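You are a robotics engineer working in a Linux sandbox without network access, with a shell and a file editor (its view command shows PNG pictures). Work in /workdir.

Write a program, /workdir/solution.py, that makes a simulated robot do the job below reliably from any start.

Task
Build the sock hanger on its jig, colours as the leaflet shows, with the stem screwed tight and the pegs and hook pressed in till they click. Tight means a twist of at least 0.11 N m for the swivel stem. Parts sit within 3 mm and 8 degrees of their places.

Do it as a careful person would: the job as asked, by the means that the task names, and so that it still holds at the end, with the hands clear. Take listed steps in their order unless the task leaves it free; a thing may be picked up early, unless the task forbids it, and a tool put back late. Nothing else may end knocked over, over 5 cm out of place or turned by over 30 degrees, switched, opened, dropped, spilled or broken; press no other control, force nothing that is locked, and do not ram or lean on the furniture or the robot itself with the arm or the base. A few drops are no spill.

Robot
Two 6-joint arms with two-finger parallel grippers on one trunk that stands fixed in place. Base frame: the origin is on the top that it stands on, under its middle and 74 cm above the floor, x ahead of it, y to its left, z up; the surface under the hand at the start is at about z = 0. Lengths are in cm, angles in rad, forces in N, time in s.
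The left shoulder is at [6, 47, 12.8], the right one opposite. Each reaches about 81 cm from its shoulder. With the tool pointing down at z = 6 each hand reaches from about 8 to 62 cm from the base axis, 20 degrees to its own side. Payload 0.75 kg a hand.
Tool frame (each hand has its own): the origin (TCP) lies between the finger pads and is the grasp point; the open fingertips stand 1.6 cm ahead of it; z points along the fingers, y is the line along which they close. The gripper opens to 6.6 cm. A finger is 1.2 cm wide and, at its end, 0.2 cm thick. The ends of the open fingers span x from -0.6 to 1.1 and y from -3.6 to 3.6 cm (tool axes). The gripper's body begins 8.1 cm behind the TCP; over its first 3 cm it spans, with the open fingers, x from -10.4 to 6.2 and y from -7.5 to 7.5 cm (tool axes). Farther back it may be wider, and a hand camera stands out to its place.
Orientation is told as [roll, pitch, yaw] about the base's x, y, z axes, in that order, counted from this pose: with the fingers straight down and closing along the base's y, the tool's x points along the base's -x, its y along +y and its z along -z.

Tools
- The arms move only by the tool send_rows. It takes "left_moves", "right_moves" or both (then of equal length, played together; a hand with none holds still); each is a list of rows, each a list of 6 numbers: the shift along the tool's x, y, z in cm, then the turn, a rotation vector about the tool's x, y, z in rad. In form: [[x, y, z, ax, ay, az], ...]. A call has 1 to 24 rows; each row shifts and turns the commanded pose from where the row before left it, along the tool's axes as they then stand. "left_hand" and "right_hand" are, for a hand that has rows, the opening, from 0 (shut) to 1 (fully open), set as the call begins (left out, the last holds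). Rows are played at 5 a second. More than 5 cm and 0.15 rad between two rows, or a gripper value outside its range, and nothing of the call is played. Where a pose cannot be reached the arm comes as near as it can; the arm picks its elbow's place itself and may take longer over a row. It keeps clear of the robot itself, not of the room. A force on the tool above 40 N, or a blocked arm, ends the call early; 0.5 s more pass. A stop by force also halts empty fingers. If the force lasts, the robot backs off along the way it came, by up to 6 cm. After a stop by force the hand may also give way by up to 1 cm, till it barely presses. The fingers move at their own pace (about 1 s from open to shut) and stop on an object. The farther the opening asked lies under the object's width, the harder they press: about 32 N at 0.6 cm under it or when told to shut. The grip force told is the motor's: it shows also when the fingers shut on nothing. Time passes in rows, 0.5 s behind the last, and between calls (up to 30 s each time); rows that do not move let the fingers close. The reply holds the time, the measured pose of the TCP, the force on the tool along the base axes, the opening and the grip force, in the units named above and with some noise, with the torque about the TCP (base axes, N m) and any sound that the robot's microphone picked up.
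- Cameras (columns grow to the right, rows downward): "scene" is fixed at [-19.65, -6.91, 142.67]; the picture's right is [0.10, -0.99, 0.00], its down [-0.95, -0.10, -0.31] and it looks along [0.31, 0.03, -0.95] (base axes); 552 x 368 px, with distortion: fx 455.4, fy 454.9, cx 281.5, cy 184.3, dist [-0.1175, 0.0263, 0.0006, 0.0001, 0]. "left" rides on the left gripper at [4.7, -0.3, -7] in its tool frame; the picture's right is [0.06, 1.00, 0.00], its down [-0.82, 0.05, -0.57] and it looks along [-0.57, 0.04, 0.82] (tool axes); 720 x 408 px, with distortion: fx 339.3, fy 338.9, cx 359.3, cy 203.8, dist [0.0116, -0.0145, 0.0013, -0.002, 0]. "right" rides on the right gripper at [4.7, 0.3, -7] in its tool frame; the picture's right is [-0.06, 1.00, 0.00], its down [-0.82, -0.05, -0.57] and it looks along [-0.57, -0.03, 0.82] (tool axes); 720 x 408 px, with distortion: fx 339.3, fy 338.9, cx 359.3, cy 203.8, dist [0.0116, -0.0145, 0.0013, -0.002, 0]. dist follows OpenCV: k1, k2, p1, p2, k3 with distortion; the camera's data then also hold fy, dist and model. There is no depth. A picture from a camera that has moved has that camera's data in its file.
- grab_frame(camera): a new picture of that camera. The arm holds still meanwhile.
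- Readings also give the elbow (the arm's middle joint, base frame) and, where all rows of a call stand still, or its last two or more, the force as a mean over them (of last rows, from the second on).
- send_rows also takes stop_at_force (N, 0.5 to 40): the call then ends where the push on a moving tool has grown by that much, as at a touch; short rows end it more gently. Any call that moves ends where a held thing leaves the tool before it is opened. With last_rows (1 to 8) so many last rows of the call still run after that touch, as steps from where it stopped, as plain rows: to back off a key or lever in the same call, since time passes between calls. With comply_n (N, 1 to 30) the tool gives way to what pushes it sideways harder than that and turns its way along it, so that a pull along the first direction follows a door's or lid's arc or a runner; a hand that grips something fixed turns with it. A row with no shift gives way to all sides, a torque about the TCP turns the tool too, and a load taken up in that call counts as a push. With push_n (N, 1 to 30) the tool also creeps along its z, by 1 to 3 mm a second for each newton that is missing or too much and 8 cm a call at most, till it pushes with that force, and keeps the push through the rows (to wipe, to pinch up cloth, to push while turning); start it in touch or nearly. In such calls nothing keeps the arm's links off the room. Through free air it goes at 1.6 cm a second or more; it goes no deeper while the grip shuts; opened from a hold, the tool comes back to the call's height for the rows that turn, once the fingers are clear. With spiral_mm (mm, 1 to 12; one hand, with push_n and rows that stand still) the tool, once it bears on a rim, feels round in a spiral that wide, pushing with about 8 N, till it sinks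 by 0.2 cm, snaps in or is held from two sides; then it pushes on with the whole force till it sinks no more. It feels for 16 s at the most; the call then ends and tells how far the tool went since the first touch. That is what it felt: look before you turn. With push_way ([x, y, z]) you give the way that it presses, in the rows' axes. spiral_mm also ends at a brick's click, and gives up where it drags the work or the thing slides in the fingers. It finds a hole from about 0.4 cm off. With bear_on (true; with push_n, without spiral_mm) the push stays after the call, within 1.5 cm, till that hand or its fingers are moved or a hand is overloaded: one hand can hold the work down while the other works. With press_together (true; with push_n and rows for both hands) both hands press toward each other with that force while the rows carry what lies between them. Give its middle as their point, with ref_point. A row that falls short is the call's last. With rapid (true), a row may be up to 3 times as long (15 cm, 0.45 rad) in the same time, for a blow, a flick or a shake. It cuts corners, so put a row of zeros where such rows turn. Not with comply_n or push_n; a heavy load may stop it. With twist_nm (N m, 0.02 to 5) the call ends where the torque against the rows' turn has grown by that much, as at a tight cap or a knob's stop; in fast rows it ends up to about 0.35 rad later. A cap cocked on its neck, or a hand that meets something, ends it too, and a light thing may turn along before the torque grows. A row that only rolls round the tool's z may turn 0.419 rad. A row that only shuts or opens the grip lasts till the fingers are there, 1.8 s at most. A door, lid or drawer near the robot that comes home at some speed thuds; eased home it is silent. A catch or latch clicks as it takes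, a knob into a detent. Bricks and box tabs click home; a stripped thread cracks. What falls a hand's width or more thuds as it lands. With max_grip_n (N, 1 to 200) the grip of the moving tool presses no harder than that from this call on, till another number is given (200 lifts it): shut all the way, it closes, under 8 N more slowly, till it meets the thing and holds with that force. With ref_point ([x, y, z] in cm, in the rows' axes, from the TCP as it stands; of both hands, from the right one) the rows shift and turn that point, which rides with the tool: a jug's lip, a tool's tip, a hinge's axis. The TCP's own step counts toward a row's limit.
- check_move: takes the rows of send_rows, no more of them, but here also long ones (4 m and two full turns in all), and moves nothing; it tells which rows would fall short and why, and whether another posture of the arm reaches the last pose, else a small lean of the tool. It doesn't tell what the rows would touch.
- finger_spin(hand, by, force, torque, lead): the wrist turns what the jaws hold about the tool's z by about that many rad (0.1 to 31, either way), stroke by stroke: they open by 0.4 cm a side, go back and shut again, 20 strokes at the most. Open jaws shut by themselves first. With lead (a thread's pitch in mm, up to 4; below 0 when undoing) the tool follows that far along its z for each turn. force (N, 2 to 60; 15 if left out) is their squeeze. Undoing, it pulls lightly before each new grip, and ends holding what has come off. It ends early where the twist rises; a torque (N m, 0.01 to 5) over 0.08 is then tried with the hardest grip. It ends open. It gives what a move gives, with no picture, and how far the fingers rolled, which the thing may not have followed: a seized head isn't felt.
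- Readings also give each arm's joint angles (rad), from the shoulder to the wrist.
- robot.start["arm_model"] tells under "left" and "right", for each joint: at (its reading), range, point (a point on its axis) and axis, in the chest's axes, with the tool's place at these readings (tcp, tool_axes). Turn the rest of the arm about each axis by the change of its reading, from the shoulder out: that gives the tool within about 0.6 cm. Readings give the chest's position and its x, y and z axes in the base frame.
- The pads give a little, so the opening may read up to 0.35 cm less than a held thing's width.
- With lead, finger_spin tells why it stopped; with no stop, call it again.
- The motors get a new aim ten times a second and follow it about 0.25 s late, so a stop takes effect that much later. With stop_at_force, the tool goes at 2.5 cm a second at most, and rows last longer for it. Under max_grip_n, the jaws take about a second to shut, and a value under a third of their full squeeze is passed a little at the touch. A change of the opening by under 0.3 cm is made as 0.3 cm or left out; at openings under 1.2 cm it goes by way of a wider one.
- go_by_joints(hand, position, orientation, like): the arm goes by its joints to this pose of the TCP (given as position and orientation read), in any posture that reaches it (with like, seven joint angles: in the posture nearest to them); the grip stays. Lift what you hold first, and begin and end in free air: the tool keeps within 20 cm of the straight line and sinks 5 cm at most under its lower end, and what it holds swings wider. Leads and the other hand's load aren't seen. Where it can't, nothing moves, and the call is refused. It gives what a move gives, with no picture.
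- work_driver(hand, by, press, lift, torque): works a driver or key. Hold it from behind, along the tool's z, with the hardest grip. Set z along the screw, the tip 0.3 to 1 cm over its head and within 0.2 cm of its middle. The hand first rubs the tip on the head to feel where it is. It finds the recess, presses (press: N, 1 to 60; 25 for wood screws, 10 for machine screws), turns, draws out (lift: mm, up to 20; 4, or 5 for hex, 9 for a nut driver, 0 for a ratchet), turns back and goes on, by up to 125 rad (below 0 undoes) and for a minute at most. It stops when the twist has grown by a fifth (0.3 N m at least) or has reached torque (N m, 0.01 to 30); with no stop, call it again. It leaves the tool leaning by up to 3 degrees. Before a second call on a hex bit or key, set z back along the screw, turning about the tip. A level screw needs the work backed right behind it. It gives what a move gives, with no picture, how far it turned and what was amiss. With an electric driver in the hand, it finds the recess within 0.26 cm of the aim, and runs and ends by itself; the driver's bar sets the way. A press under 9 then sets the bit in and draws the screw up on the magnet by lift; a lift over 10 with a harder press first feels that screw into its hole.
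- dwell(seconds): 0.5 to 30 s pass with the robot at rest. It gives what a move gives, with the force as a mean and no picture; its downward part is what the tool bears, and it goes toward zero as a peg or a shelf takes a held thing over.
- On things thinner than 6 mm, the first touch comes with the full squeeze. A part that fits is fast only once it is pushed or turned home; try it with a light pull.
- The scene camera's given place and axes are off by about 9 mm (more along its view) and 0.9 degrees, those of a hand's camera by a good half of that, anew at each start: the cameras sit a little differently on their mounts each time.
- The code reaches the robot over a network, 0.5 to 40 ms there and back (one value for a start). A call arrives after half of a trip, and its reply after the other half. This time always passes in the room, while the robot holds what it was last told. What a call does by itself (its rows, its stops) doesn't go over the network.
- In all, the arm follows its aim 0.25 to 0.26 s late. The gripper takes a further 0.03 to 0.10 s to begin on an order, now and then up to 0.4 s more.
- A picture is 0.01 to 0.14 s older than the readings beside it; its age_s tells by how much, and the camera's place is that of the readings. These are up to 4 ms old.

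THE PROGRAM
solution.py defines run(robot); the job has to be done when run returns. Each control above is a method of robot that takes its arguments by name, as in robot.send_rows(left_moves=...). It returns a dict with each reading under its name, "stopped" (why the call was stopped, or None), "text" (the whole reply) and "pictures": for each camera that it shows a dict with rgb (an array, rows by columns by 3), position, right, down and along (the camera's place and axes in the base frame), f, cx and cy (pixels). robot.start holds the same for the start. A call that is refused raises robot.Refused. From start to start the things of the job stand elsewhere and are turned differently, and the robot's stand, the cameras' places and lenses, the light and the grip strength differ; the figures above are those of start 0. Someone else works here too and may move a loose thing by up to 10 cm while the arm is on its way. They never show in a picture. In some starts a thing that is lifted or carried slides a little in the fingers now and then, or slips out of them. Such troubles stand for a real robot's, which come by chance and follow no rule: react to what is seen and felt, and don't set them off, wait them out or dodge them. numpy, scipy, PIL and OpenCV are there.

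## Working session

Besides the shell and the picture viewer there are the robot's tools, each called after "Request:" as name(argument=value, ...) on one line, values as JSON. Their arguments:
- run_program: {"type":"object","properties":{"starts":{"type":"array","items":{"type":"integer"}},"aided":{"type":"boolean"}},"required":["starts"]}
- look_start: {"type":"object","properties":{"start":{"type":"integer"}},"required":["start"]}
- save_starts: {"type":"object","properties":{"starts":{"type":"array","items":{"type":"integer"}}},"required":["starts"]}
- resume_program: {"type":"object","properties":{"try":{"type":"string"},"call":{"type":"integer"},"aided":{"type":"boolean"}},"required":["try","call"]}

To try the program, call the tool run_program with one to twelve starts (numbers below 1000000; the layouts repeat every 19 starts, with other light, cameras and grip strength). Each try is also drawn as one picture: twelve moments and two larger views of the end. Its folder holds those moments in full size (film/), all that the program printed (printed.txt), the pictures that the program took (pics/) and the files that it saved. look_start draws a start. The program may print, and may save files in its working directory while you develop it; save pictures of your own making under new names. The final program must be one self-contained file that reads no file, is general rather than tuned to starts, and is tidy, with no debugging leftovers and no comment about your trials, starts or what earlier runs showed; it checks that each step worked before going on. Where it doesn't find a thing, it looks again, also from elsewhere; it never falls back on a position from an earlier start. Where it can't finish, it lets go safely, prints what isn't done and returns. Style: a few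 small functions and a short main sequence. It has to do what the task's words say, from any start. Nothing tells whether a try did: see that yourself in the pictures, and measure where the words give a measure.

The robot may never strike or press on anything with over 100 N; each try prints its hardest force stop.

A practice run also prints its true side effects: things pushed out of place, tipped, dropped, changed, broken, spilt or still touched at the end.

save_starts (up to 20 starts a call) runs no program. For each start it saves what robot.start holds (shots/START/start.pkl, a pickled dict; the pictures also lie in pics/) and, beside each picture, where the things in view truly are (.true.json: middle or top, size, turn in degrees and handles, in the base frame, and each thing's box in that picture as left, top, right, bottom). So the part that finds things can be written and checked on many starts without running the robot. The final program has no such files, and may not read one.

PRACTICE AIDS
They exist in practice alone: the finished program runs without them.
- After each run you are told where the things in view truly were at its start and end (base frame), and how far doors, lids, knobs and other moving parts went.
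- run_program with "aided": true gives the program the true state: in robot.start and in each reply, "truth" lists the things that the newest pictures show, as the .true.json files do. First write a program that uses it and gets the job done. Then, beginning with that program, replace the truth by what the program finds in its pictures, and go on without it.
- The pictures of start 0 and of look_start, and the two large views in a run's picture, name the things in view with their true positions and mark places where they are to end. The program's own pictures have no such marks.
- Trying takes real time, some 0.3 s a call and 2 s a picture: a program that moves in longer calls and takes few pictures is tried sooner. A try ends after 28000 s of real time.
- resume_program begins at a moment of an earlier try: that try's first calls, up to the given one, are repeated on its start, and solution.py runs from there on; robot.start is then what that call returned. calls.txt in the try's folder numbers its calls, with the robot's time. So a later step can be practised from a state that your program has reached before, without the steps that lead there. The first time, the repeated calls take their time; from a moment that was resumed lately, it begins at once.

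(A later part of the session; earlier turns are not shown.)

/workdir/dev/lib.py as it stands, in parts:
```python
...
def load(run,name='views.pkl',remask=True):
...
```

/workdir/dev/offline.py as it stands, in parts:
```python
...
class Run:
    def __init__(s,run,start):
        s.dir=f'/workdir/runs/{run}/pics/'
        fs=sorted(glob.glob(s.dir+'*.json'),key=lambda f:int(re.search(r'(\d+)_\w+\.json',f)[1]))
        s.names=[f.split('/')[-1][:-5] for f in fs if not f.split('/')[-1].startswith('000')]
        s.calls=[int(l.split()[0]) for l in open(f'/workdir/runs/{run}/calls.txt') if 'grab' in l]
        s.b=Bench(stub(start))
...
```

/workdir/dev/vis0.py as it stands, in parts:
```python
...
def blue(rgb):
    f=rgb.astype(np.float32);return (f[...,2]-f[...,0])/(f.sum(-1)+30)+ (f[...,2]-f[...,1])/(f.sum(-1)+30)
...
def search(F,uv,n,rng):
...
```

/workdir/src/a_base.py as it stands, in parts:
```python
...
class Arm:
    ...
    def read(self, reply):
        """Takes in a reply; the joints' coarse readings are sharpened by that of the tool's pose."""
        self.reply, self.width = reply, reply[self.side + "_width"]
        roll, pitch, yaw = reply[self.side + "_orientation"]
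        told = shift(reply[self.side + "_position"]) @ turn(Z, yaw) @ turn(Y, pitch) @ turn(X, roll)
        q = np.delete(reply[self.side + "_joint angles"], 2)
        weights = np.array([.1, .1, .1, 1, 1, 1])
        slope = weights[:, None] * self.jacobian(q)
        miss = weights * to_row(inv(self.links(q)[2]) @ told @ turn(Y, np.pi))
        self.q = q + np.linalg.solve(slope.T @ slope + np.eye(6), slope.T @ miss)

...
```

View /workdir/tmp/a.png

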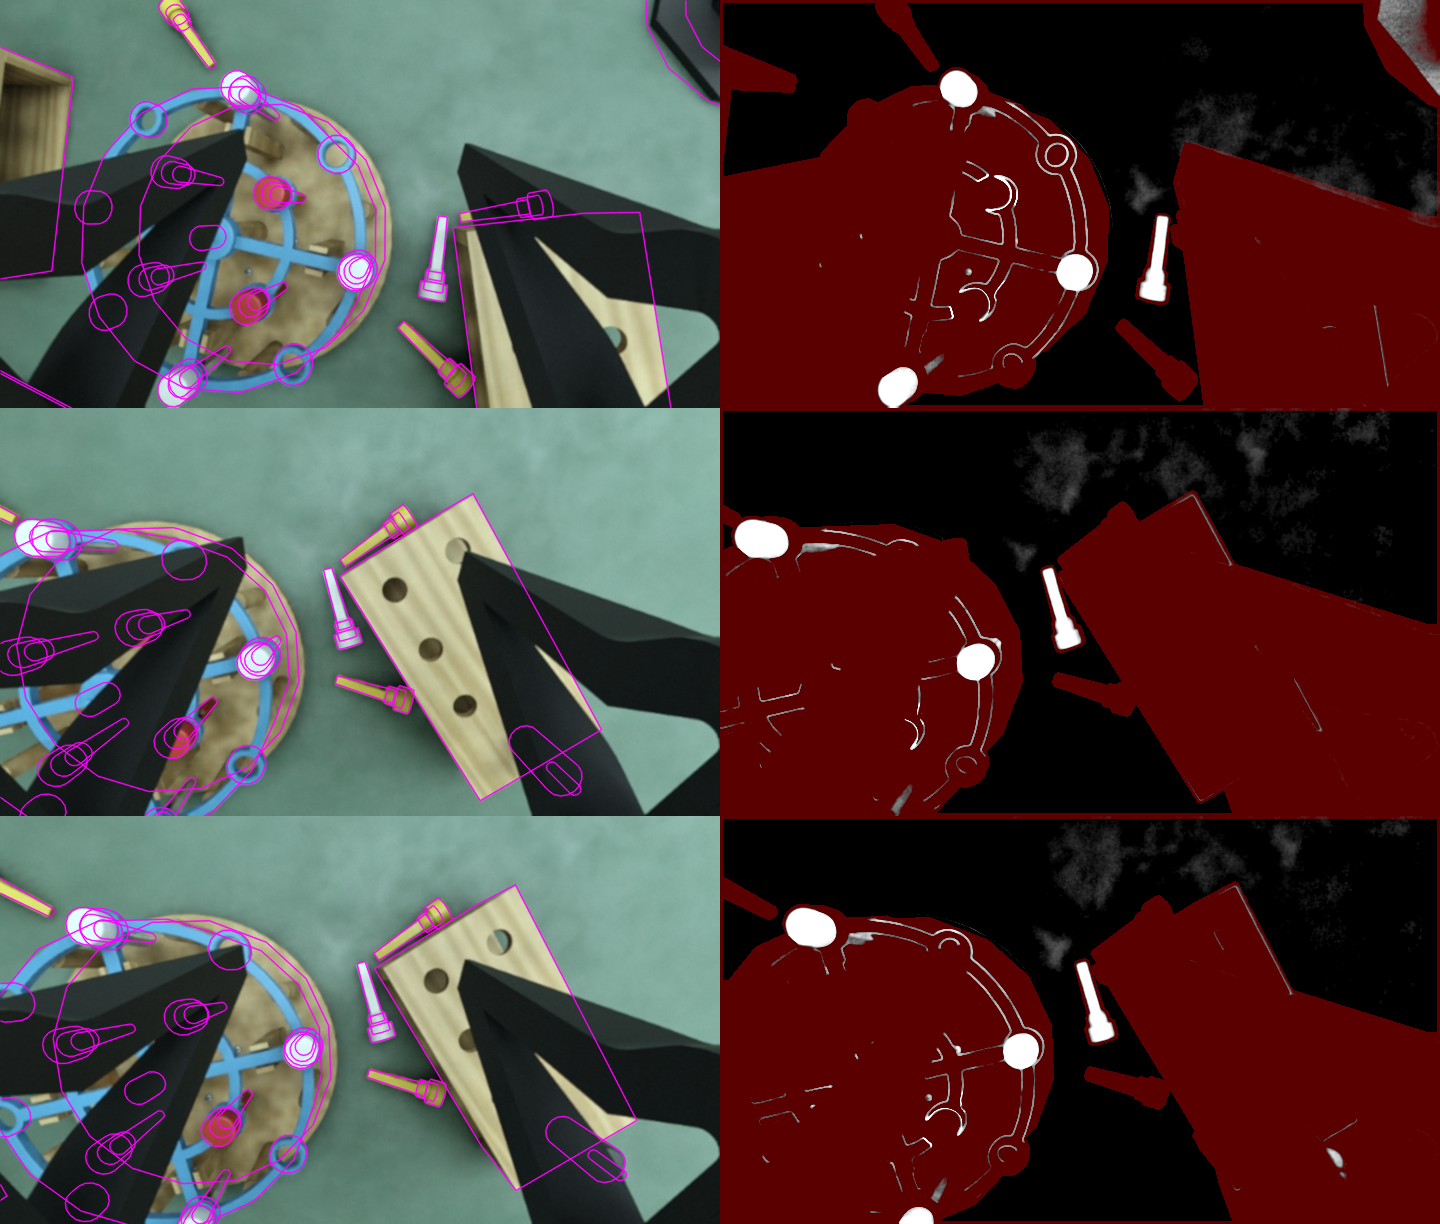

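Request:
run_program(starts=[143,144,145,146,147,148,149,150,151,152,153,154])

```text
start 143: the program ran to its end; ended at 1448 s after 773 calls; force stops 0; side effects: none; picture: runs/070_start143/film.png
truly, at the start (base frame, cm): hanging peg middle [17.6, 36.4, 0.8], turned -159.0 degrees; hanging peg middle [10.6, -32.5, 0.8], turned 169.0 degrees; hanging peg middle [50.7, 18.2, 0.8], turned -34.0 degrees; hanging peg middle [48.8, -26.8, 0.8], turned 56.0 degrees; hanging peg middle [43.5, -31.8, 0.9], turned 24.0 degrees; hanging peg middle [49.5, 15.5, 0.8], turned 126.0 degrees; hanging peg middle [12.5, -22.8, 0.8], turned -166.0 degrees; hanging peg middle [10.5, 27.5, 0.8], turned 151.0 degrees; hanging peg middle [26.3, 18.1, 1.0], turned 132.0 degrees; hanging peg middle [11.8, -27.9, 0.8], turned -105.0 degrees; hanging peg middle [32.5, 39.0, 0.8], turned -164.0 degrees; hanging peg middle [38.0, -38.0, 0.9], turned -72.0 degrees; swivel stem middle [42.9, 23.4, 10.5], turned -95.0 degrees; swivel hook middle [37.8, -27.0, 12.1], turned -90.0 degrees; hanger ring middle [31.0, 0.0, 8.9], turned -90.0 degrees; peg stand middle [29.5, -27.0, 4.3], turned -90.0 degrees
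truly, at the end (base frame, cm): hanging peg middle [42.5, 0.0, 6.1], turned 158.0 degrees; hanging peg middle [19.5, 0.0, 6.0], turned -110.0 degrees; hanging peg middle [31.0, -11.5, 6.0], turned 169.0 degrees; hanging peg middle [31.0, 11.5, 6.0], turned -127.0 degrees; hanging peg middle [22.8, -8.1, 6.0], turned -168.0 degrees; hanging peg middle [39.2, -8.2, 6.1], turned 97.0 degrees; hanging peg middle [22.9, 8.1, 6.0], turned -81.0 degrees; hanging peg middle [39.2, 8.1, 6.0], turned 82.0 degrees; hanging peg middle [35.2, -4.3, 6.0], turned 80.0 degrees; hanging peg middle [26.7, -4.2, 6.0], turned -162.0 degrees; hanging peg middle [35.2, 4.3, 6.0], turned 170.0 degrees; hanging peg middle [26.8, 4.2, 6.0], turned -79.0 degrees; swivel stem middle [31.0, 0.0, 11.9], turned -107.0 degrees; swivel hook middle [31.0, 0.0, 18.5], turned -107.0 degrees; peg stand middle [29.4, -27.0, 4.3], turned -90.0 degrees; peg stand middle [34.6, 24.1, 4.3], turned -95.0 degrees
The hanger is built.

start 144: the program ran to its end; ended at 2045 s after 1100 calls; force stops 0; side effects: none; picture: runs/070_start144/film.png
truly, at the start (base frame, cm): hanging peg middle [16.3, 17.1, 0.8], turned -93.0 degrees; hanging peg middle [35.4, -12.4, 0.9], turned 97.0 degrees; hanging peg middle [29.0, 41.5, 0.8], turned -179.0 degrees; hanging peg middle [47.4, -29.1, 0.9], turned 120.0 degrees; hanging peg middle [45.0, -13.0, 0.8], turned -40.0 degrees; hanging peg middle [39.2, 20.6, 0.8], turned -45.0 degrees; hanging peg middle [39.8, -34.0, 0.8], turned -90.0 degrees; hanging peg middle [51.3, 33.3, 0.8], turned 132.0 degrees; hanging peg middle [27.4, -30.3, 0.9], turned -69.0 degrees; hanging peg middle [49.2, -24.3, 0.9], turned 124.0 degrees; swivel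 stem middle [39.5, 32.2, 10.5], turned -94.0 degrees; swivel hook middle [42.8, -22.0, 12.1], turned -90.0 degrees; hanger ring middle [36.0, 5.0, 8.9], turned -90.0 degrees; peg stand middle [34.5, -22.0, 4.3], turned -90.0 degrees; leaflet middle [60.6, 4.0, 13.3], turned -90.0 degrees; peg stand middle [31.2, 32.8, 4.3], turned -94.0 degrees
truly, at the end (base frame, cm): hanging peg middle [36.1, 16.4, 6.1], turned 167.0 degrees; hanging peg middle [36.0, -6.4, 6.1], turned -159.0 degrees; hanging peg middle [24.5, 5.1, 6.0], turned 167.0 degrees; hanging peg middle [47.5, 5.0, 6.1], turned -163.0 degrees; hanging peg middle [28.0, 13.2, 6.0], turned -71.0 degrees; hanging peg middle [44.2, -3.0, 6.1], turned 171.0 degrees; hanging peg middle [44.2, 13.1, 6.0], turned -107.0 degrees; hanging peg middle [27.9, -3.1, 6.1], turned 72.0 degrees; hanging peg middle [31.7, 0.8, 6.1], turned 71.0 degrees; hanging peg middle [31.8, 9.2, 6.1], turned 179.0 degrees; hanging peg middle [40.2, 0.8, 6.0], turned 67.0 degrees; hanging peg middle [40.3, 9.2, 6.0], turned 170.0 degrees; swivel stem middle [36.0, 5.0, 11.9], turned -151.0 degrees; swivel hook middle [36.0, 5.0, 18.5], turned -112.0 degrees; peg stand middle [33.5, 35.6, 4.3], turned -98.0 degrees; peg stand middle [34.1, -25.1, 4.3], turned -85.0 degrees
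The hanger is built.

start 145: the program ran to its end; ended at 2086 s after 1039 calls; force stops 0; side effects: none; picture: runs/070_start145/film.png
truly, at the start (base frame, cm): hanging peg middle [30.0, 33.2, 0.8], turned 8.0 degrees; hanging peg middle [32.5, -39.2, 1.0], turned 57.0 degrees; hanging peg middle [47.1, 16.7, 0.8], turned 15.0 degrees; hanging peg middle [32.6, -21.7, 0.8], turned 23.0 degrees; hanging peg middle [50.5, -29.2, 0.8], turned -105.0 degrees; hanging peg middle [53.3, 12.2, 0.8], turned -66.0 degrees; hanging peg middle [43.8, -22.7, 0.8], turned -58.0 degrees; hanging peg middle [35.0, 18.7, 0.8], turned 176.0 degrees; hanging peg middle [54.3, 20.9, 0.8], turned -117.0 degrees; hanging peg middle [16.5, -29.2, 0.8], turned 115.0 degrees; hanging peg middle [40.7, -40.4, 0.8], turned -9.0 degrees; swivel stem middle [49.6, 24.5, 10.5], turned -96.0 degrees; swivel hook middle [42.8, -32.0, 12.1], turned -90.0 degrees; hanger ring middle [36.0, -5.0, 8.9], turned -90.0 degrees; peg stand middle [34.5, -32.0, 4.3], turned -90.0 degrees; peg stand middle [41.3, 25.4, 4.3], turned -96.0 degrees
truly, at the end (base frame, cm): hanging peg middle [47.4, -5.0, 6.1], turned 168.0 degrees; hanging peg middle [24.4, -5.0, 6.0], turned -158.0 degrees; hanging peg middle [35.9, 6.4, 6.0], turned 157.0 degrees; hanging peg middle [35.9, -16.5, 6.0], turned -171.0 degrees; hanging peg middle [27.8, 3.1, 6.0], turned -165.0 degrees; hanging peg middle [44.1, 3.0, 6.0], turned 170.0 degrees; hanging peg middle [27.8, -13.2, 6.0], turned -69.0 degrees; hanging peg middle [44.0, -13.2, 6.0], turned 101.0 degrees; hanging peg middle [40.2, -9.3, 6.1], turned 169.0 degrees; hanging peg middle [40.3, -0.8, 6.1], turned -74.0 degrees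; hanging peg middle [31.7, -0.9, 6.1], turned 171.0 degrees; hanging peg middle [31.7, -9.3, 6.0], turned -16.0 degrees; swivel stem middle [35.9, -5.1, 11.9], turned -103.0 degrees; swivel hook middle [35.9, -5.1, 18.5], turned -113.0 degrees; peg stand middle [34.3, -32.0, 4.3], turned -90.0 degrees; peg stand middle [37.7, 26.8, 4.3], turned -96.0 degrees
The hanger is built.

start 146: the program ran to its end; ended at 1976 s after 1020 calls; force stops 0; side effects: none; picture: runs/070_start146/film.png
truly, at the start (base frame, cm): hanging peg middle [20.0, 26.0, 0.8], turned -97.0 degrees; hanging peg middle [20.1, -6.9, 0.8], turned 62.0 degrees; hanging peg middle [28.1, 40.6, 0.8], turned 10.0 degrees; hanging peg middle [18.4, -19.5, 0.8], turned 82.0 degrees; hanging peg middle [20.2, -24.0, 0.8], turned 72.0 degrees; hanging peg middle [50.3, 27.4, 0.8], turned -113.0 degrees; hanging peg middle [47.3, -10.0, 0.8], turned 106.0 degrees; hanging peg middle [47.2, 37.2, 0.8], turned 134.0 degrees; hanging peg middle [47.8, -33.8, 0.8], turned 44.0 degrees; hanging peg middle [19.1, 32.8, 0.8], turned -15.0 degrees; hanging peg middle [52.2, -18.8, 0.8], turned 92.0 degrees; swivel stem middle [42.8, 32.0, 10.5], turned -90.0 degrees; swivel hook middle [44.2, -27.7, 12.1], turned -105.0 degrees; hanger ring middle [36.0, 5.0, 8.9], turned -90.0 degrees; peg stand middle [36.1, -25.6, 4.3], turned -105.0 degrees; peg stand middle [34.5, 32.0, 4.3], turned -90.0 degrees
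truly, at the end (base frame, cm): hanging peg middle [36.0, 16.4, 6.0], turned -171.0 degrees; hanging peg middle [47.5, 4.8, 6.1], turned -166.0 degrees; hanging peg middle [24.5, 5.0, 6.0], turned 163.0 degrees; hanging peg middle [35.9, -6.5, 6.0], turned -12.0 degrees; hanging peg middle [44.1, -3.1, 6.1], turned -164.0 degrees; hanging peg middle [27.9, 13.1, 6.0], turned 162.0 degrees; hanging peg middle [44.2, 13.1, 6.0], turned -95.0 degrees; hanging peg middle [27.9, -3.1, 6.0], turned 77.0 degrees; hanging peg middle [31.7, 0.7, 6.1], turned 78.0 degrees; hanging peg middle [40.3, 0.6, 6.1], turned -158.0 degrees; hanging peg middle [31.9, 9.2, 6.0], turned 80.0 degrees; hanging peg middle [40.3, 9.2, 6.0], turned -146.0 degrees; swivel stem middle [36.0, 5.0, 11.9], turned -147.0 degrees; swivel hook middle [36.0, 5.0, 18.5], turned -112.0 degrees; peg stand middle [34.4, 32.1, 4.3], turned -89.0 degrees; peg stand middle [35.9, -25.6, 4.3], turned -105.0 degrees
Trouble: the part was not found
The hanger is built.

start 147: the program ran to its end; ended at 1808 s after 963 calls; force stops 0; side effects: none; picture: runs/070_start147/film.png
truly, at the start (base frame, cm): hanging peg middle [36.9, 22.2, 0.9], turned -1.0 degrees; hanging peg middle [39.1, -33.8, 0.8], turned -65.0 degrees; hanging peg middle [52.1, 22.7, 0.8], turned 2.0 degrees; hanging peg middle [44.0, -11.1, 0.8], turned -5.0 degrees; hanging peg middle [18.5, -17.9, 0.8], turned 95.0 degrees; hanging peg middle [17.9, 35.8, 0.8], turned 116.0 degrees; hanging peg middle [50.7, -22.3, 0.8], turned -84.0 degrees; hanging peg middle [48.1, 32.7, 0.8], turned -82.0 degrees; hanging peg middle [43.2, 41.2, 0.8], turned -39.0 degrees; hanging peg middle [13.7, -15.1, 0.9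], turned -145.0 degrees; hanging peg middle [17.4, 22.1, 0.8], turned -135.0 degrees; hanging peg middle [17.7, -27.8, 0.8], turned 47.0 degrees; swivel stem middle [42.8, 32.0, 10.5], turned -90.0 degrees; swivel hook middle [39.9, -20.7, 12.1], turned -88.0 degrees; hanger ring middle [36.0, 5.0, 8.9], turned -90.0 degrees; peg stand middle [31.6, -21.0, 4.3], turned -88.0 degrees
truly, at the end (base frame, cm): hanging peg middle [24.5, 5.0, 6.0], turned 168.0 degrees; hanging peg middle [36.0, 16.5, 6.0], turned -156.0 degrees; hanging peg middle [47.6, 5.0, 6.1], turned 98.0 degrees; hanging peg middle [35.9, -6.5, 6.0], turned 160.0 degrees; hanging peg middle [27.9, -3.1, 6.1], turned -79.0 degrees; hanging peg middle [27.8, 13.2, 6.1], turned 90.0 degrees; hanging peg middle [44.1, 13.1, 6.0], turned -97.0 degrees; hanging peg middle [44.1, -2.9, 6.1], turned 162.0 degrees; hanging peg middle [31.7, 9.2, 6.0], turned 171.0 degrees; hanging peg middle [40.3, 0.8, 6.1], turned -81.0 degrees; hanging peg middle [40.2, 9.3, 6.1], turned 171.0 degrees; hanging peg middle [31.8, 0.8, 6.1], turned -77.0 degrees; swivel stem middle [36.0, 5.0, 11.9], turned -121.0 degrees; swivel hook middle [35.9, 5.0, 18.5], turned -112.0 degrees; peg stand middle [34.4, 32.0, 4.3], turned -90.0 degrees; peg stand middle [31.5, -21.0, 4.3], turned -88.0 degrees
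Trouble: something is in the way of the left hand
The hanger is built.

start 148: the program ran to its end; ended at 1633 s after 879 calls; force stops 0; side effects: none; picture: runs/070_start148/film.png
truly, at the start (base frame, cm): hanging peg middle [55.8, 21.9, 0.8], turned -106.0 degrees; hanging peg middle [42.6, -20.0, 0.8], turned 54.0 degrees; hanging peg middle [17.7, 29.7, 0.8], turned 113.0 degrees; hanging peg middle [20.5, -28.4, 0.8], turned 109.0 degrees; hanging peg middle [18.5, -39.4, 0.8], turned -80.0 degrees; hanging peg middle [22.6, 12.6, 0.8], turned 135.0 degrees; hanging peg middle [35.3, -40.5, 0.8], turned 33.0 degrees; hanging peg middle [51.4, 32.3, 0.8], turned 118.0 degrees; hanging peg middle [44.9, 30.1, 1.0], turned 155.0 degrees; hanging peg middle [17.5, -20.8, 0.8], turned -55.0 degrees; hanging peg middle [18.1, 13.3, 0.8], turned -104.0 degrees; hanging peg middle [38.6, -41.9, 0.8], turned 18.0 degrees; swivel stem middle [49.8, 23.9, 10.5], turned -73.0 degrees; swivel hook middle [42.8, -32.0, 12.1], turned -90.0 degrees; hanger ring middle [36.0, -5.0, 8.9], turned -90.0 degrees; peg stand middle [34.5, -32.0, 4.3], turned -90.0 degrees
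truly, at the end (base frame, cm): hanging peg middle [35.9, 6.5, 6.0], turned -163.0 degrees; hanging peg middle [24.4, -5.0, 6.0], turned -169.0 degrees; hanging peg middle [47.4, -5.1, 6.1], turned 163.0 degrees; hanging peg middle [35.9, -16.5, 6.0], turned 175.0 degrees; hanging peg middle [27.9, 3.1, 6.1], turned -75.0 degrees; hanging peg middle [44.1, -13.2, 6.1], turned 88.0 degrees; hanging peg middle [27.8, -13.1, 6.0], turned -168.0 degrees; hanging peg middle [44.2, 3.0, 6.1], turned 68.0 degrees; hanging peg middle [40.2, -9.2, 6.0], turned 171.0 degrees; hanging peg middle [40.1, -0.8, 6.0], turned -81.0 degrees; hanging peg middle [31.7, -0.7, 6.1], turned 170.0 degrees; hanging peg middle [31.7, -9.3, 6.0], turned -170.0 degrees; swivel stem middle [35.9, -5.1, 11.9], turned -109.0 degrees; swivel hook middle [35.9, -5.1, 18.5], turned -113.0 degrees; peg stand middle [34.3, -32.0, 4.3], turned -90.0 degrees; peg stand middle [41.9, 21.5, 4.3], turned -73.0 degrees
The hanger is built.

start 149: the program ran to its end; ended at 1852 s after 1002 calls; force stops 0; side effects: none; picture: runs/070_start149/film.png
truly, at the start (base frame, cm): hanging peg middle [38.2, 44.4, 0.9], turned -167.0 degrees; hanging peg middle [31.8, 23.4, 0.8], turned -14.0 degrees; hanging peg middle [37.5, -11.4, 0.8], turned 143.0 degrees; hanging peg middle [21.1, -24.2, 0.8], turned -94.0 degrees; hanging peg middle [53.3, 31.9, 0.8], turned -147.0 degrees; hanging peg middle [25.8, 34.5, 0.9], turned -4.0 degrees; hanging peg middle [31.8, 47.7, 0.8], turned 105.0 degrees; hanging peg middle [19.5, -30.6, 0.8], turned -4.0 degrees; hanging peg middle [27.7, 45.0, 0.8], turned 9.0 degrees; hanging peg middle [26.4, -30.9, 0.8], turned 151.0 degrees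; swivel stem middle [48.0, 34.2, 10.5], turned -102.0 degrees; swivel hook middle [52.6, -25.7, 12.1], turned -98.0 degrees; hanger ring middle [36.0, 5.0, 8.9], turned -90.0 degrees; peg stand middle [39.8, 35.8, 4.3], turned -102.0 degrees; peg stand middle [44.3, -24.6, 4.3], turned -98.0 degrees; leaflet middle [68.7, 4.7, 13.3], turned -91.0 degrees
truly, at the end (base frame, cm): hanging peg middle [35.9, -6.4, 6.0], turned 170.0 degrees; hanging peg middle [24.5, 5.0, 6.0], turned -80.0 degrees; hanging peg middle [47.5, 4.8, 6.0], turned 166.0 degrees; hanging peg middle [36.0, 16.4, 6.1], turned -113.0 degrees; hanging peg middle [44.1, 13.1, 6.0], turned -102.0 degrees; hanging peg middle [27.8, -3.2, 6.0], turned 79.0 degrees; hanging peg middle [44.1, -3.1, 6.1], turned -179.0 degrees; hanging peg middle [27.9, 13.1, 6.1], turned 82.0 degrees; hanging peg middle [31.7, 0.7, 6.0], turned 73.0 degrees; hanging peg middle [31.8, 9.2, 6.0], turned -79.0 degrees; hanging peg middle [40.3, 0.7, 6.1], turned 100.0 degrees; hanging peg middle [40.2, 9.2, 6.0], turned -173.0 degrees; swivel stem middle [36.0, 5.0, 11.9], turned -68.0 degrees; swivel hook middle [36.0, 5.0, 18.5], turned -104.0 degrees; peg stand middle [39.6, 33.0, 4.3], turned -96.0 degrees; peg stand middle [40.7, -24.6, 4.3], turned -98.0 degrees
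The hanger is built.

start 150: the program ran to its end; ended at 1701 s after 915 calls; force stops 0; side effects: none; picture: runs/070_start150/film.png
truly, at the start (base frame, cm): hanging peg middle [37.1, 24.8, 0.8], turned 7.0 degrees; hanging peg middle [13.8, -18.3, 0.8], turned -126.0 degrees; hanging peg middle [47.7, 38.4, 0.8], turned 94.0 degrees; hanging peg middle [16.4, -20.7, 0.8], turned 65.0 degrees; hanging peg middle [28.2, -27.0, 1.0], turned 60.0 degrees; hanging peg middle [33.7, 39.3, 1.1], turned -126.0 degrees; hanging peg middle [20.6, 25.9, 0.8], turned -58.0 degrees; hanging peg middle [42.5, 24.4, 1.0], turned -166.0 degrees; hanging peg middle [17.5, -29.1, 0.8], turned 132.0 degrees; hanging peg middle [21.8, 38.7, 0.8], turned 12.0 degrees; hanging peg middle [47.0, -30.9, 0.8], turned -166.0 degrees; swivel stem middle [42.8, 32.0, 10.5], turned -90.0 degrees; swivel hook middle [37.7, -21.1, 12.1], turned -90.0 degrees; hanger ring middle [36.0, 5.0, 8.9], turned -90.0 degrees; peg stand middle [29.4, -21.1, 4.3], turned -90.0 degrees; peg stand middle [34.5, 32.0, 4.3], turned -90.0 degrees
truly, at the end (base frame, cm): hanging peg middle [36.0, -6.5, 6.0], turned 168.0 degrees; hanging peg middle [47.5, 4.9, 6.0], turned -99.0 degrees; hanging peg middle [24.5, 4.9, 6.0], turned 170.0 degrees; hanging peg middle [36.1, 16.4, 6.0], turned -101.0 degrees; hanging peg middle [28.0, 13.1, 6.0], turned -111.0 degrees; hanging peg middle [44.2, 13.1, 6.0], turned 84.0 degrees; hanging peg middle [44.1, -3.1, 6.0], turned -169.0 degrees; hanging peg middle [27.8, -3.2, 6.0], turned 81.0 degrees; hanging peg middle [31.8, 0.8, 6.0], turned 169.0 degrees; hanging peg middle [40.3, 9.2, 6.0], turned -100.0 degrees; hanging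 peg middle [40.4, 0.7, 6.0], turned 100.0 degrees; hanging peg middle [31.9, 9.2, 6.1], turned -78.0 degrees; swivel stem middle [36.0, 4.9, 11.9], turned -143.0 degrees; swivel hook middle [36.0, 4.9, 18.5], turned -112.0 degrees; peg stand middle [33.9, 35.1, 4.3], turned -96.0 degrees; peg stand middle [25.6, -21.1, 4.3], turned -90.0 degrees
The hanger is built.

start 151: the program ran to its end; ended at 1663 s after 868 calls; force stops 0; side effects: none; picture: runs/070_start151/film.png
truly, at the start (base frame, cm): hanging peg middle [35.0, 26.5, 1.0], turned -44.0 degrees; hanging peg middle [29.5, -43.4, 0.8], turned 174.0 degrees; hanging peg middle [43.3, 31.2, 0.8], turned -101.0 degrees; hanging peg middle [38.0, -22.1, 0.8], turned 104.0 degrees; hanging peg middle [20.6, -30.5, 0.8], turned -102.0 degrees; hanging peg middle [29.8, 12.4, 1.0], turned -33.0 degrees; hanging peg middle [51.4, -28.9, 0.8], turned -21.0 degrees; hanging peg middle [16.8, 13.9, 0.8], turned 88.0 degrees; hanging peg middle [19.4, 18.9, 0.8], turned 100.0 degrees; hanging peg middle [19.8, -19.5, 0.8], turned -110.0 degrees; hanging peg middle [52.0, 12.5, 0.8], turned -59.0 degrees; hanging peg middle [23.9, -41.3, 0.9], turned -101.0 degrees; swivel stem middle [42.6, 18.5, 10.5], turned -94.0 degrees; swivel hook middle [42.8, -32.0, 12.1], turned -90.0 degrees; hanger ring middle [36.0, -5.0, 8.9], turned -90.0 degrees; peg stand middle [34.3, 19.1, 4.3], turned -94.0 degrees
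truly, at the end (base frame, cm): hanging peg middle [24.5, -4.9, 6.0], turned 149.0 degrees; hanging peg middle [36.1, 6.5, 6.0], turned -171.0 degrees; hanging peg middle [47.5, -5.0, 6.0], turned 168.0 degrees; hanging peg middle [36.0, -16.5, 6.0], turned -164.0 degrees; hanging peg middle [27.8, -13.1, 6.0], turned -72.0 degrees; hanging peg middle [44.2, -13.2, 6.1], turned 80.0 degrees; hanging peg middle [27.9, 3.2, 6.0], turned -170.0 degrees; hanging peg middle [44.2, 3.1, 6.1], turned 74.0 degrees; hanging peg middle [31.7, -9.2, 6.0], turned 70.0 degrees; hanging peg middle [40.4, -0.8, 6.1], turned -79.0 degrees; hanging peg middle [31.7, -0.7, 6.0], turned 68.0 degrees; hanging peg middle [40.2, -9.2, 6.0], turned -73.0 degrees; swivel stem middle [36.0, -5.0, 11.9], turned -123.0 degrees; swivel hook middle [36.0, -5.0, 18.5], turned -119.0 degrees; peg stand middle [34.3, -32.0, 4.3], turned -90.0 degrees; peg stand middle [33.5, 22.0, 4.3], turned -101.0 degrees
The hanger is built.

start 152: the program ran to its end; ended at 1712 s after 891 calls; force stops 0; side effects: none; picture: runs/070_start152/film.png
truly, at the start (base frame, cm): hanging peg middle [43.4, 34.9, 0.8], turned -92.0 degrees; hanging peg middle [13.0, -24.4, 0.8], turned -22.0 degrees; hanging peg middle [12.9, 23.8, 0.8], turned -103.0 degrees; hanging peg middle [21.0, -35.3, 0.8], turned 23.0 degrees; hanging peg middle [31.4, -16.2, 0.9], turned -49.0 degrees; hanging peg middle [39.8, 18.0, 0.8], turned 131.0 degrees; hanging peg middle [42.5, -25.7, 0.8], turned 87.0 degrees; hanging peg middle [43.9, 30.4, 0.8], turned -122.0 degrees; hanging peg middle [38.6, -16.4, 0.8], turned -126.0 degrees; hanging peg middle [36.3, 16.3, 0.9], turned -56.0 degrees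; hanging peg middle [14.0, -12.8, 0.8], turned -29.0 degrees; swivel stem middle [38.7, 28.0, 10.5], turned -88.0 degrees; swivel hook middle [37.8, -27.0, 12.1], turned -90.0 degrees; hanger ring middle [31.0, 0.0, 8.9], turned -90.0 degrees; peg stand middle [29.5, -27.0, 4.3], turned -90.0 degrees; peg stand middle [30.4, 27.7, 4.3], turned -88.0 degrees
truly, at the end (base frame, cm): hanging peg middle [42.5, -0.1, 6.0], turned 74.0 degrees; hanging peg middle [31.0, 11.4, 6.0], turned -159.0 degrees; hanging peg middle [19.5, -0.1, 6.0], turned 21.0 degrees; hanging peg middle [31.0, -11.5, 6.0], turned -160.0 degrees; hanging peg middle [39.1, 8.0, 6.0], turned 11.0 degrees; hanging peg middle [22.9, -8.2, 6.0], turned 91.0 degrees; hanging peg middle [39.1, -8.1, 6.0], turned -171.0 degrees; hanging peg middle [22.9, 8.0, 6.0], turned 168.0 degrees; hanging peg middle [35.3, -4.3, 6.0], turned 88.0 degrees; hanging peg middle [35.3, 4.2, 6.0], turned -79.0 degrees; hanging peg middle [26.8, 4.2, 6.0], turned 74.0 degrees; hanging peg middle [26.8, -4.3, 6.1], turned -74.0 degrees; swivel stem middle [31.0, -0.1, 11.9], turned -107.0 degrees; swivel hook middle [31.0, -0.1, 18.5], turned -112.0 degrees; peg stand middle [30.4, 27.7, 4.3], turned -88.0 degrees; peg stand middle [29.4, -24.1, 4.3], turned -96.0 degrees
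The hanger is built.

start 153: the program ran to its end; ended at 1684 s after 903 calls; force stops 0; side effects: none; picture: runs/070_start153/film.png
truly, at the start (base frame, cm): hanging peg middle [21.8, 14.0, 0.8], turned 9.0 degrees; hanging peg middle [18.0, -16.3, 0.8], turned 125.0 degrees; hanging peg middle [36.4, 9.8, 0.8], turned -23.0 degrees; hanging peg middle [35.0, -22.4, 0.8], turned 165.0 degrees; hanging peg middle [30.4, -43.0, 0.8], turned -173.0 degrees; hanging peg middle [11.6, 20.9, 0.8], turned 83.0 degrees; hanging peg middle [44.0, -24.0, 0.8], turned -170.0 degrees; hanging peg middle [17.0, 27.6, 1.0], turned -128.0 degrees; hanging peg middle [52.6, 11.0, 0.8], turned -89.0 degrees; hanging peg middle [19.4, -31.1, 0.8], turned 17.0 degrees; hanging peg middle [31.4, 27.8, 1.0], turned -112.0 degrees; hanging peg middle [38.6, -45.3, 0.8], turned -68.0 degrees; swivel stem middle [32.2, 21.6, 10.5], turned -86.0 degrees; swivel hook middle [42.9, -34.4, 12.1], turned -83.0 degrees; peg stand middle [34.7, -35.3, 4.3], turned -83.0 degrees; hanger ring middle [36.0, -5.0, 8.9], turned -90.0 degrees
truly, at the end (base frame, cm): hanging peg middle [36.0, -16.5, 6.1], turned 120.0 degrees; hanging peg middle [36.0, 6.4, 6.0], turned -162.0 degrees; hanging peg middle [24.4, -5.0, 6.1], turned 147.0 degrees; hanging peg middle [47.5, -5.1, 6.0], turned -102.0 degrees; hanging peg middle [44.1, -13.2, 6.0], turned -108.0 degrees; hanging peg middle [27.8, -13.2, 6.0], turned 138.0 degrees; hanging peg middle [27.9, 3.1, 6.1], turned -163.0 degrees; hanging peg middle [44.1, 3.1, 6.0], turned 168.0 degrees; hanging peg middle [31.7, -0.8, 6.0], turned 158.0 degrees; hanging peg middle [40.3, -9.3, 6.1], turned -100.0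 degrees; hanging peg middle [40.2, -0.7, 6.0], turned 171.0 degrees; hanging peg middle [31.7, -9.2, 6.1], turned -168.0 degrees; swivel stem middle [36.0, -5.0, 11.9], turned -99.0 degrees; swivel hook middle [36.0, -5.1, 18.5], turned -112.0 degrees; peg stand middle [33.6, -32.4, 4.3], turned -89.0 degrees; peg stand middle [25.6, 23.8, 4.3], turned -87.0 degrees
The hanger is built.

start 154: the program ran to its end; ended at 1536 s after 821 calls; force stops 0; side effects: none; picture: runs/070_start154/film.png
truly, at the start (base frame, cm): hanging peg middle [19.1, 30.2, 0.8], turned -50.0 degrees; hanging peg middle [50.0, -12.6, 0.8], turned 113.0 degrees; hanging peg middle [39.7, 21.1, 0.8], turned -151.0 degrees; hanging peg middle [51.0, -2.8, 0.8], turned -136.0 degrees; hanging peg middle [17.8, -5.3, 0.8], turned 95.0 degrees; hanging peg middle [37.9, 43.5, 0.8], turned 118.0 degrees; hanging peg middle [20.3, -25.2, 0.8], turned 96.0 degrees; hanging peg middle [21.4, 43.5, 0.8], turned 102.0 degrees; hanging peg middle [18.2, 36.6, 0.8], turned -56.0 degrees; hanging peg middle [31.8, -13.4, 1.0], turned -56.0 degrees; hanging peg middle [50.8, 36.4, 0.8], turned -143.0 degrees; hanging peg middle [40.5, -12.0, 0.9], turned -39.0 degrees; swivel stem middle [42.8, 32.0, 10.5], turned -90.0 degrees; swivel hook middle [42.8, -22.0, 12.1], turned -90.0 degrees; hanger ring middle [36.0, 5.0, 8.9], turned -90.0 degrees; peg stand middle [34.5, 32.0, 4.3], turned -90.0 degrees
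truly, at the end (base frame, cm): hanging peg middle [36.0, 16.4, 6.0], turned 159.0 degrees; hanging peg middle [47.5, 4.9, 6.0], turned -170.0 degrees; hanging peg middle [24.5, 4.9, 6.0], turned 169.0 degrees; hanging peg middle [36.0, -6.5, 6.0], turned 175.0 degrees; hanging peg middle [44.2, 13.1, 6.0], turned -100.0 degrees; hanging peg middle [27.9, 13.1, 6.0], turned 79.0 degrees; hanging peg middle [44.1, -3.0, 6.1], turned -173.0 degrees; hanging peg middle [27.9, -3.2, 6.1], turned 101.0 degrees; hanging peg middle [31.8, 0.7, 6.0], turned 80.0 degrees; hanging peg middle [40.3, 0.7, 6.1], turned -81.0 degrees; hanging peg middle [40.2, 9.1, 6.0], turned -169.0 degrees; hanging peg middle [31.8, 9.2, 6.0], turned 16.0 degrees; swivel stem middle [36.0, 5.0, 11.9], turned -109.0 degrees; swivel hook middle [36.0, 5.0, 18.5], turned -113.0 degrees; peg stand middle [34.4, 32.1, 4.3], turned -90.0 degrees; peg stand middle [34.4, -22.0, 4.3], turned -90.0 degrees
The hanger is built.
```

```bash
cd /workdir && md5sum solution.py tmp/final_v3.py runs/070_start143/solution.py runs/070_start154/solution.py && ls runs/070_start143 runs/070_start143/film && for s in $(seq 143 154); do echo "$s: $(tr '\n' '|' < runs/070_start$s/printed.txt)"; done; grep -nE "open\(|pickle|truth|import |TODO|debug" solution.py | head -20
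```

```text
f9b20a20f848a086c26ba7c6cad49084  solution.py
f9b20a20f848a086c26ba7c6cad49084  tmp/final_v3.py
f9b20a20f848a086c26ba7c6cad49084  runs/070_start143/solution.py
f9b20a20f848a086c26ba7c6cad49084  runs/070_start154/solution.py
runs/070_start143:
calls.txt
film
film.png
pics
printed.txt
solution.py

runs/070_start143/film:
00_0s.png
01_45s.png
02_102s.png
03_146s.png
04_242s.png
05_343s.png
06_525s.png
07_723s.png
08_893s.png
09_1046s.png
10_1295s.png
11_1448s.png
143: The hanger is built.|
144: The hanger is built.|
145: The hanger is built.|
146: Trouble: the part was not found|The hanger is built.|
147: Trouble: something is in the way of the left hand|The hanger is built.|
148: The hanger is built.|
149: The hanger is built.|
150: The hanger is built.|
151: The hanger is built.|
152: The hanger is built.|
153: The hanger is built.|
154: The hanger is built.|
5:from collections import namedtuple
6:from contextlib import suppress
7:from itertools import product
9:import cv2
10:import numpy as np
11:from numpy.linalg import inv, norm
12:from scipy.optimize import least_squares
13:from scipy.spatial.transform import Rotation
```

View /workdir/runs/070_start150/film.png

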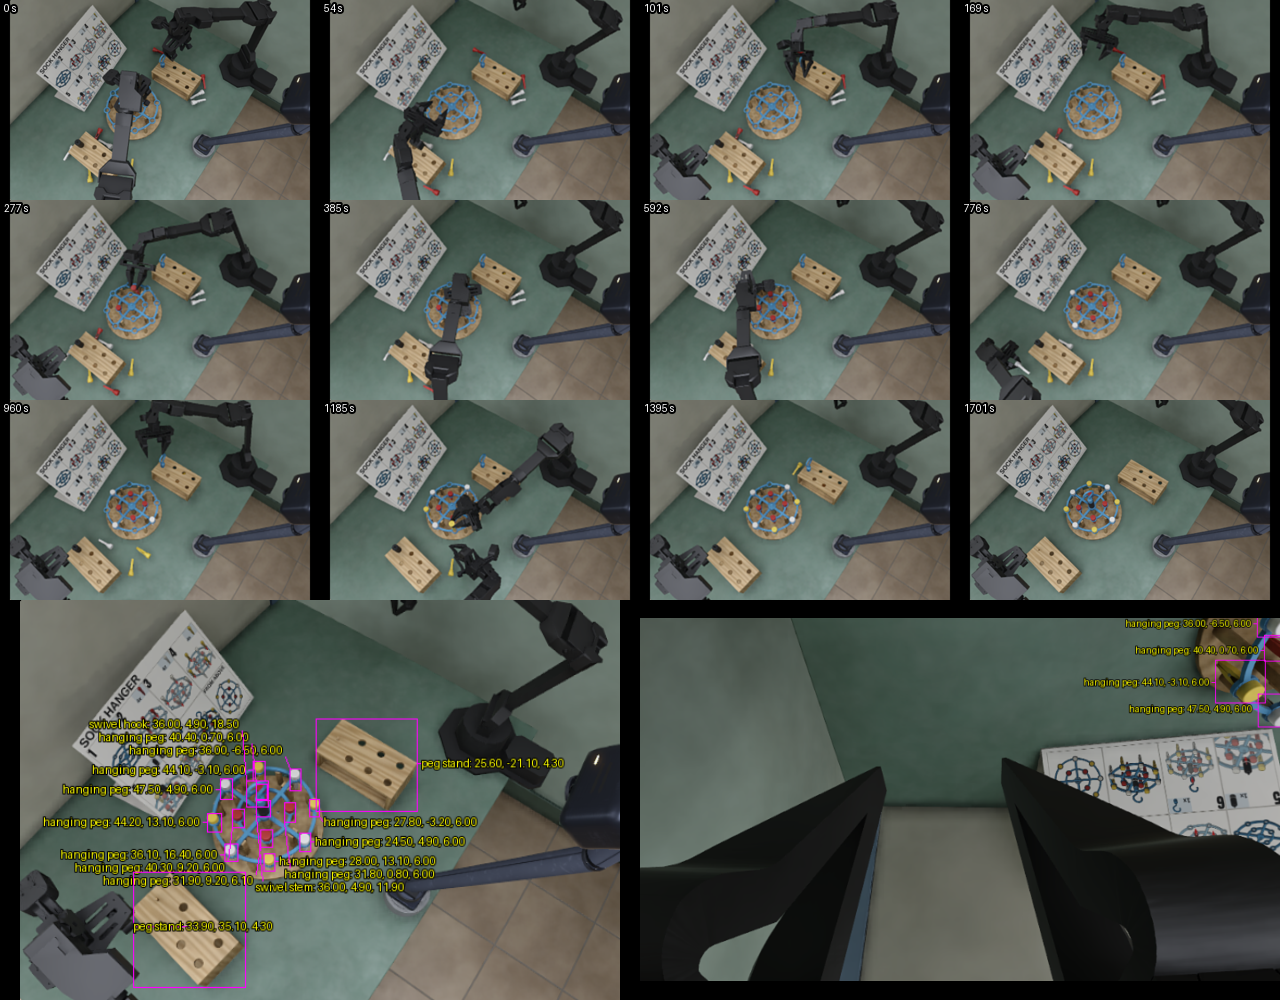

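```bash
cd /workdir && cat > dev/t_fin.py <<'E'
import cv2,glob,json,re,numpy as np
cells=[]
for st in range(143,155):
    d=f'/workdir/runs/070_start{st}/'
    im=cv2.imread(sorted(glob.glob(d+'film/*.png'))[-1])
    f=im.astype(float);blue=(f[...,0]>1.45*f[...,2])&(f[...,0]>90)&(f[...,0]>1.08*f[...,1])
    y,x=np.unravel_index(cv2.GaussianBlur(blue.astype(np.float32),(0,0),22).argmax(),blue.shape)
    s=1.85;c=cv2.warpAffine(im,np.array([[s,0,125-s*x],[0,s,125-s*y]]),(250,250),flags=cv2.INTER_CUBIC)
    fs=sorted(glob.glob(d+'pics/*.json'),key=lambda f:int(re.search(r'(\d+)_\w+\.json',f)[1]))[3:]
    leaf=None
    for p in fs[40:]:
        j=json.load(open(p));a=np.array(j['along']);pos=np.array(j['position'])
        if a[0]>.5 and pos[0]>30 and pos[2]<29 and pos[1]<0: leaf=cv2.imread(p[:-5]+'.png');break
    l=np.zeros_like(c) if leaf is None else cv2.resize(leaf[104:304,260:460],(250,250),interpolation=cv2.INTER_CUBIC)
    cv2.putText(c,str(st),(4,18),0,.65,(0,255,255),2);cells.append(np.hstack([c,l]))
cv2.imwrite('/workdir/tmp/a.png',np.vstack([np.hstack(cells[k:k+3]) for k in range(0,12,3)]))
E
python dev/t_fin.py
```

```text
(no output)
```

View /workdir/tmp/a.png

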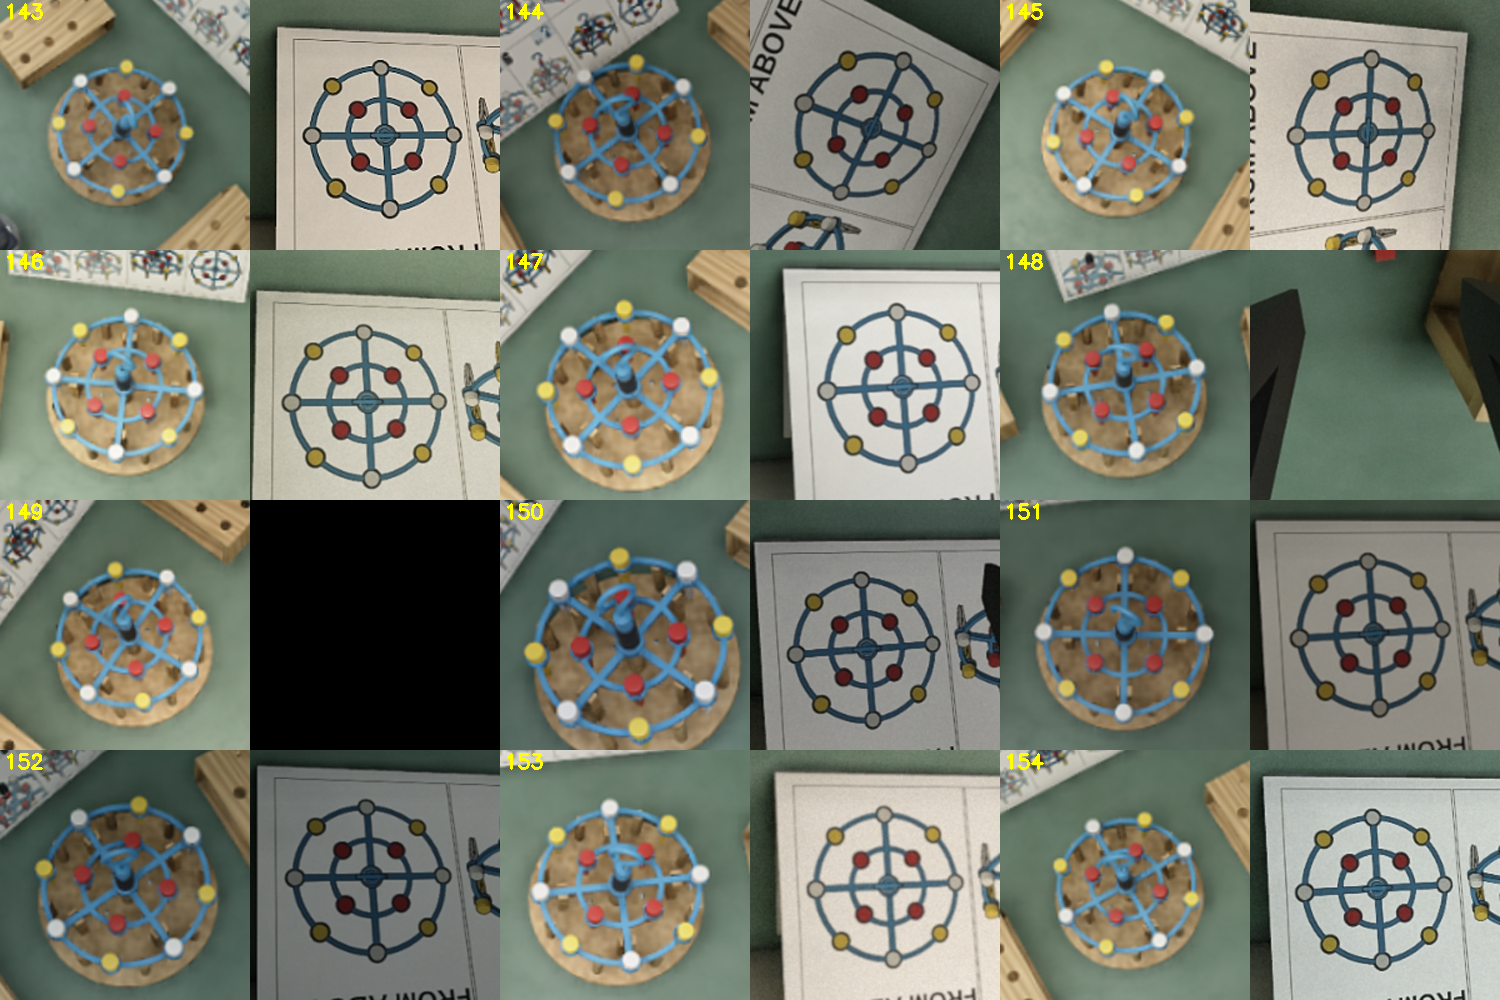

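```bash
cd /workdir && python - <<'E'
import cv2,glob,json,re,numpy as np
ims=[]
for st in (148,149):
    fs=sorted(glob.glob(f'runs/070_start{st}/pics/*.json'),key=lambda f:int(re.search(r'(\d+)_\w+\.json',f)[1]))[3:]
    c=[]
    for p in fs[43:95]:
        j=json.load(open(p));a=np.array(j['along']);pos=np.array(j['position'])
        if a[0]>.4 and pos[0]>36: c.append(p)
    print(st,[x.split('/')[-1] for x in c])
    im=cv2.imread(c[0][:-5]+'.png');cv2.putText(im,str(st),(4,22),0,.8,(0,255,255),2);ims.append(im)
cv2.imwrite('tmp/a.png',np.hstack(ims))
E
```

```text
148 ['169_right.json', '348_left.json', '368_left.json', '390_left.json']
149 ['167_right.json']
```

View /workdir/tmp/a.png

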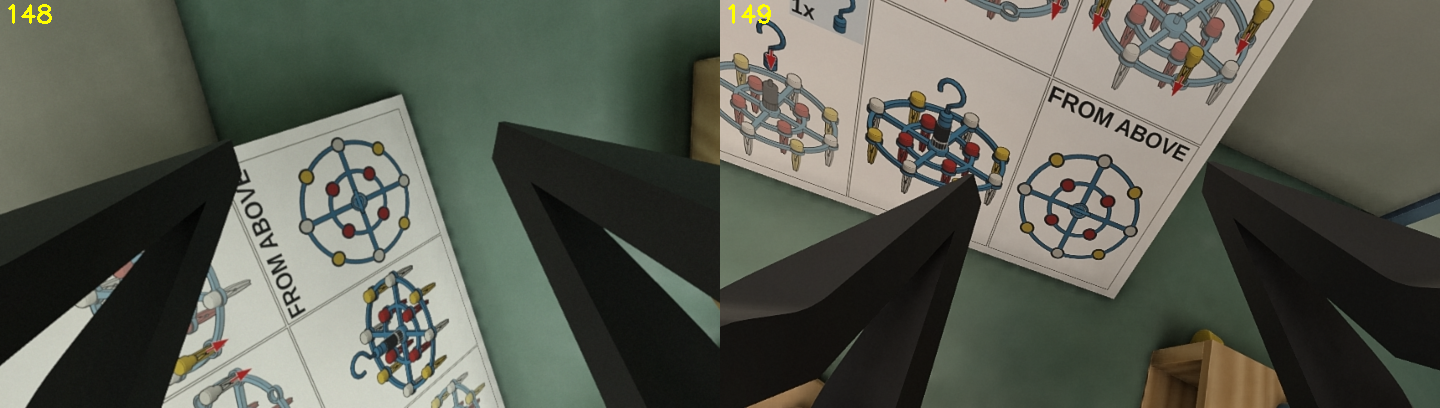

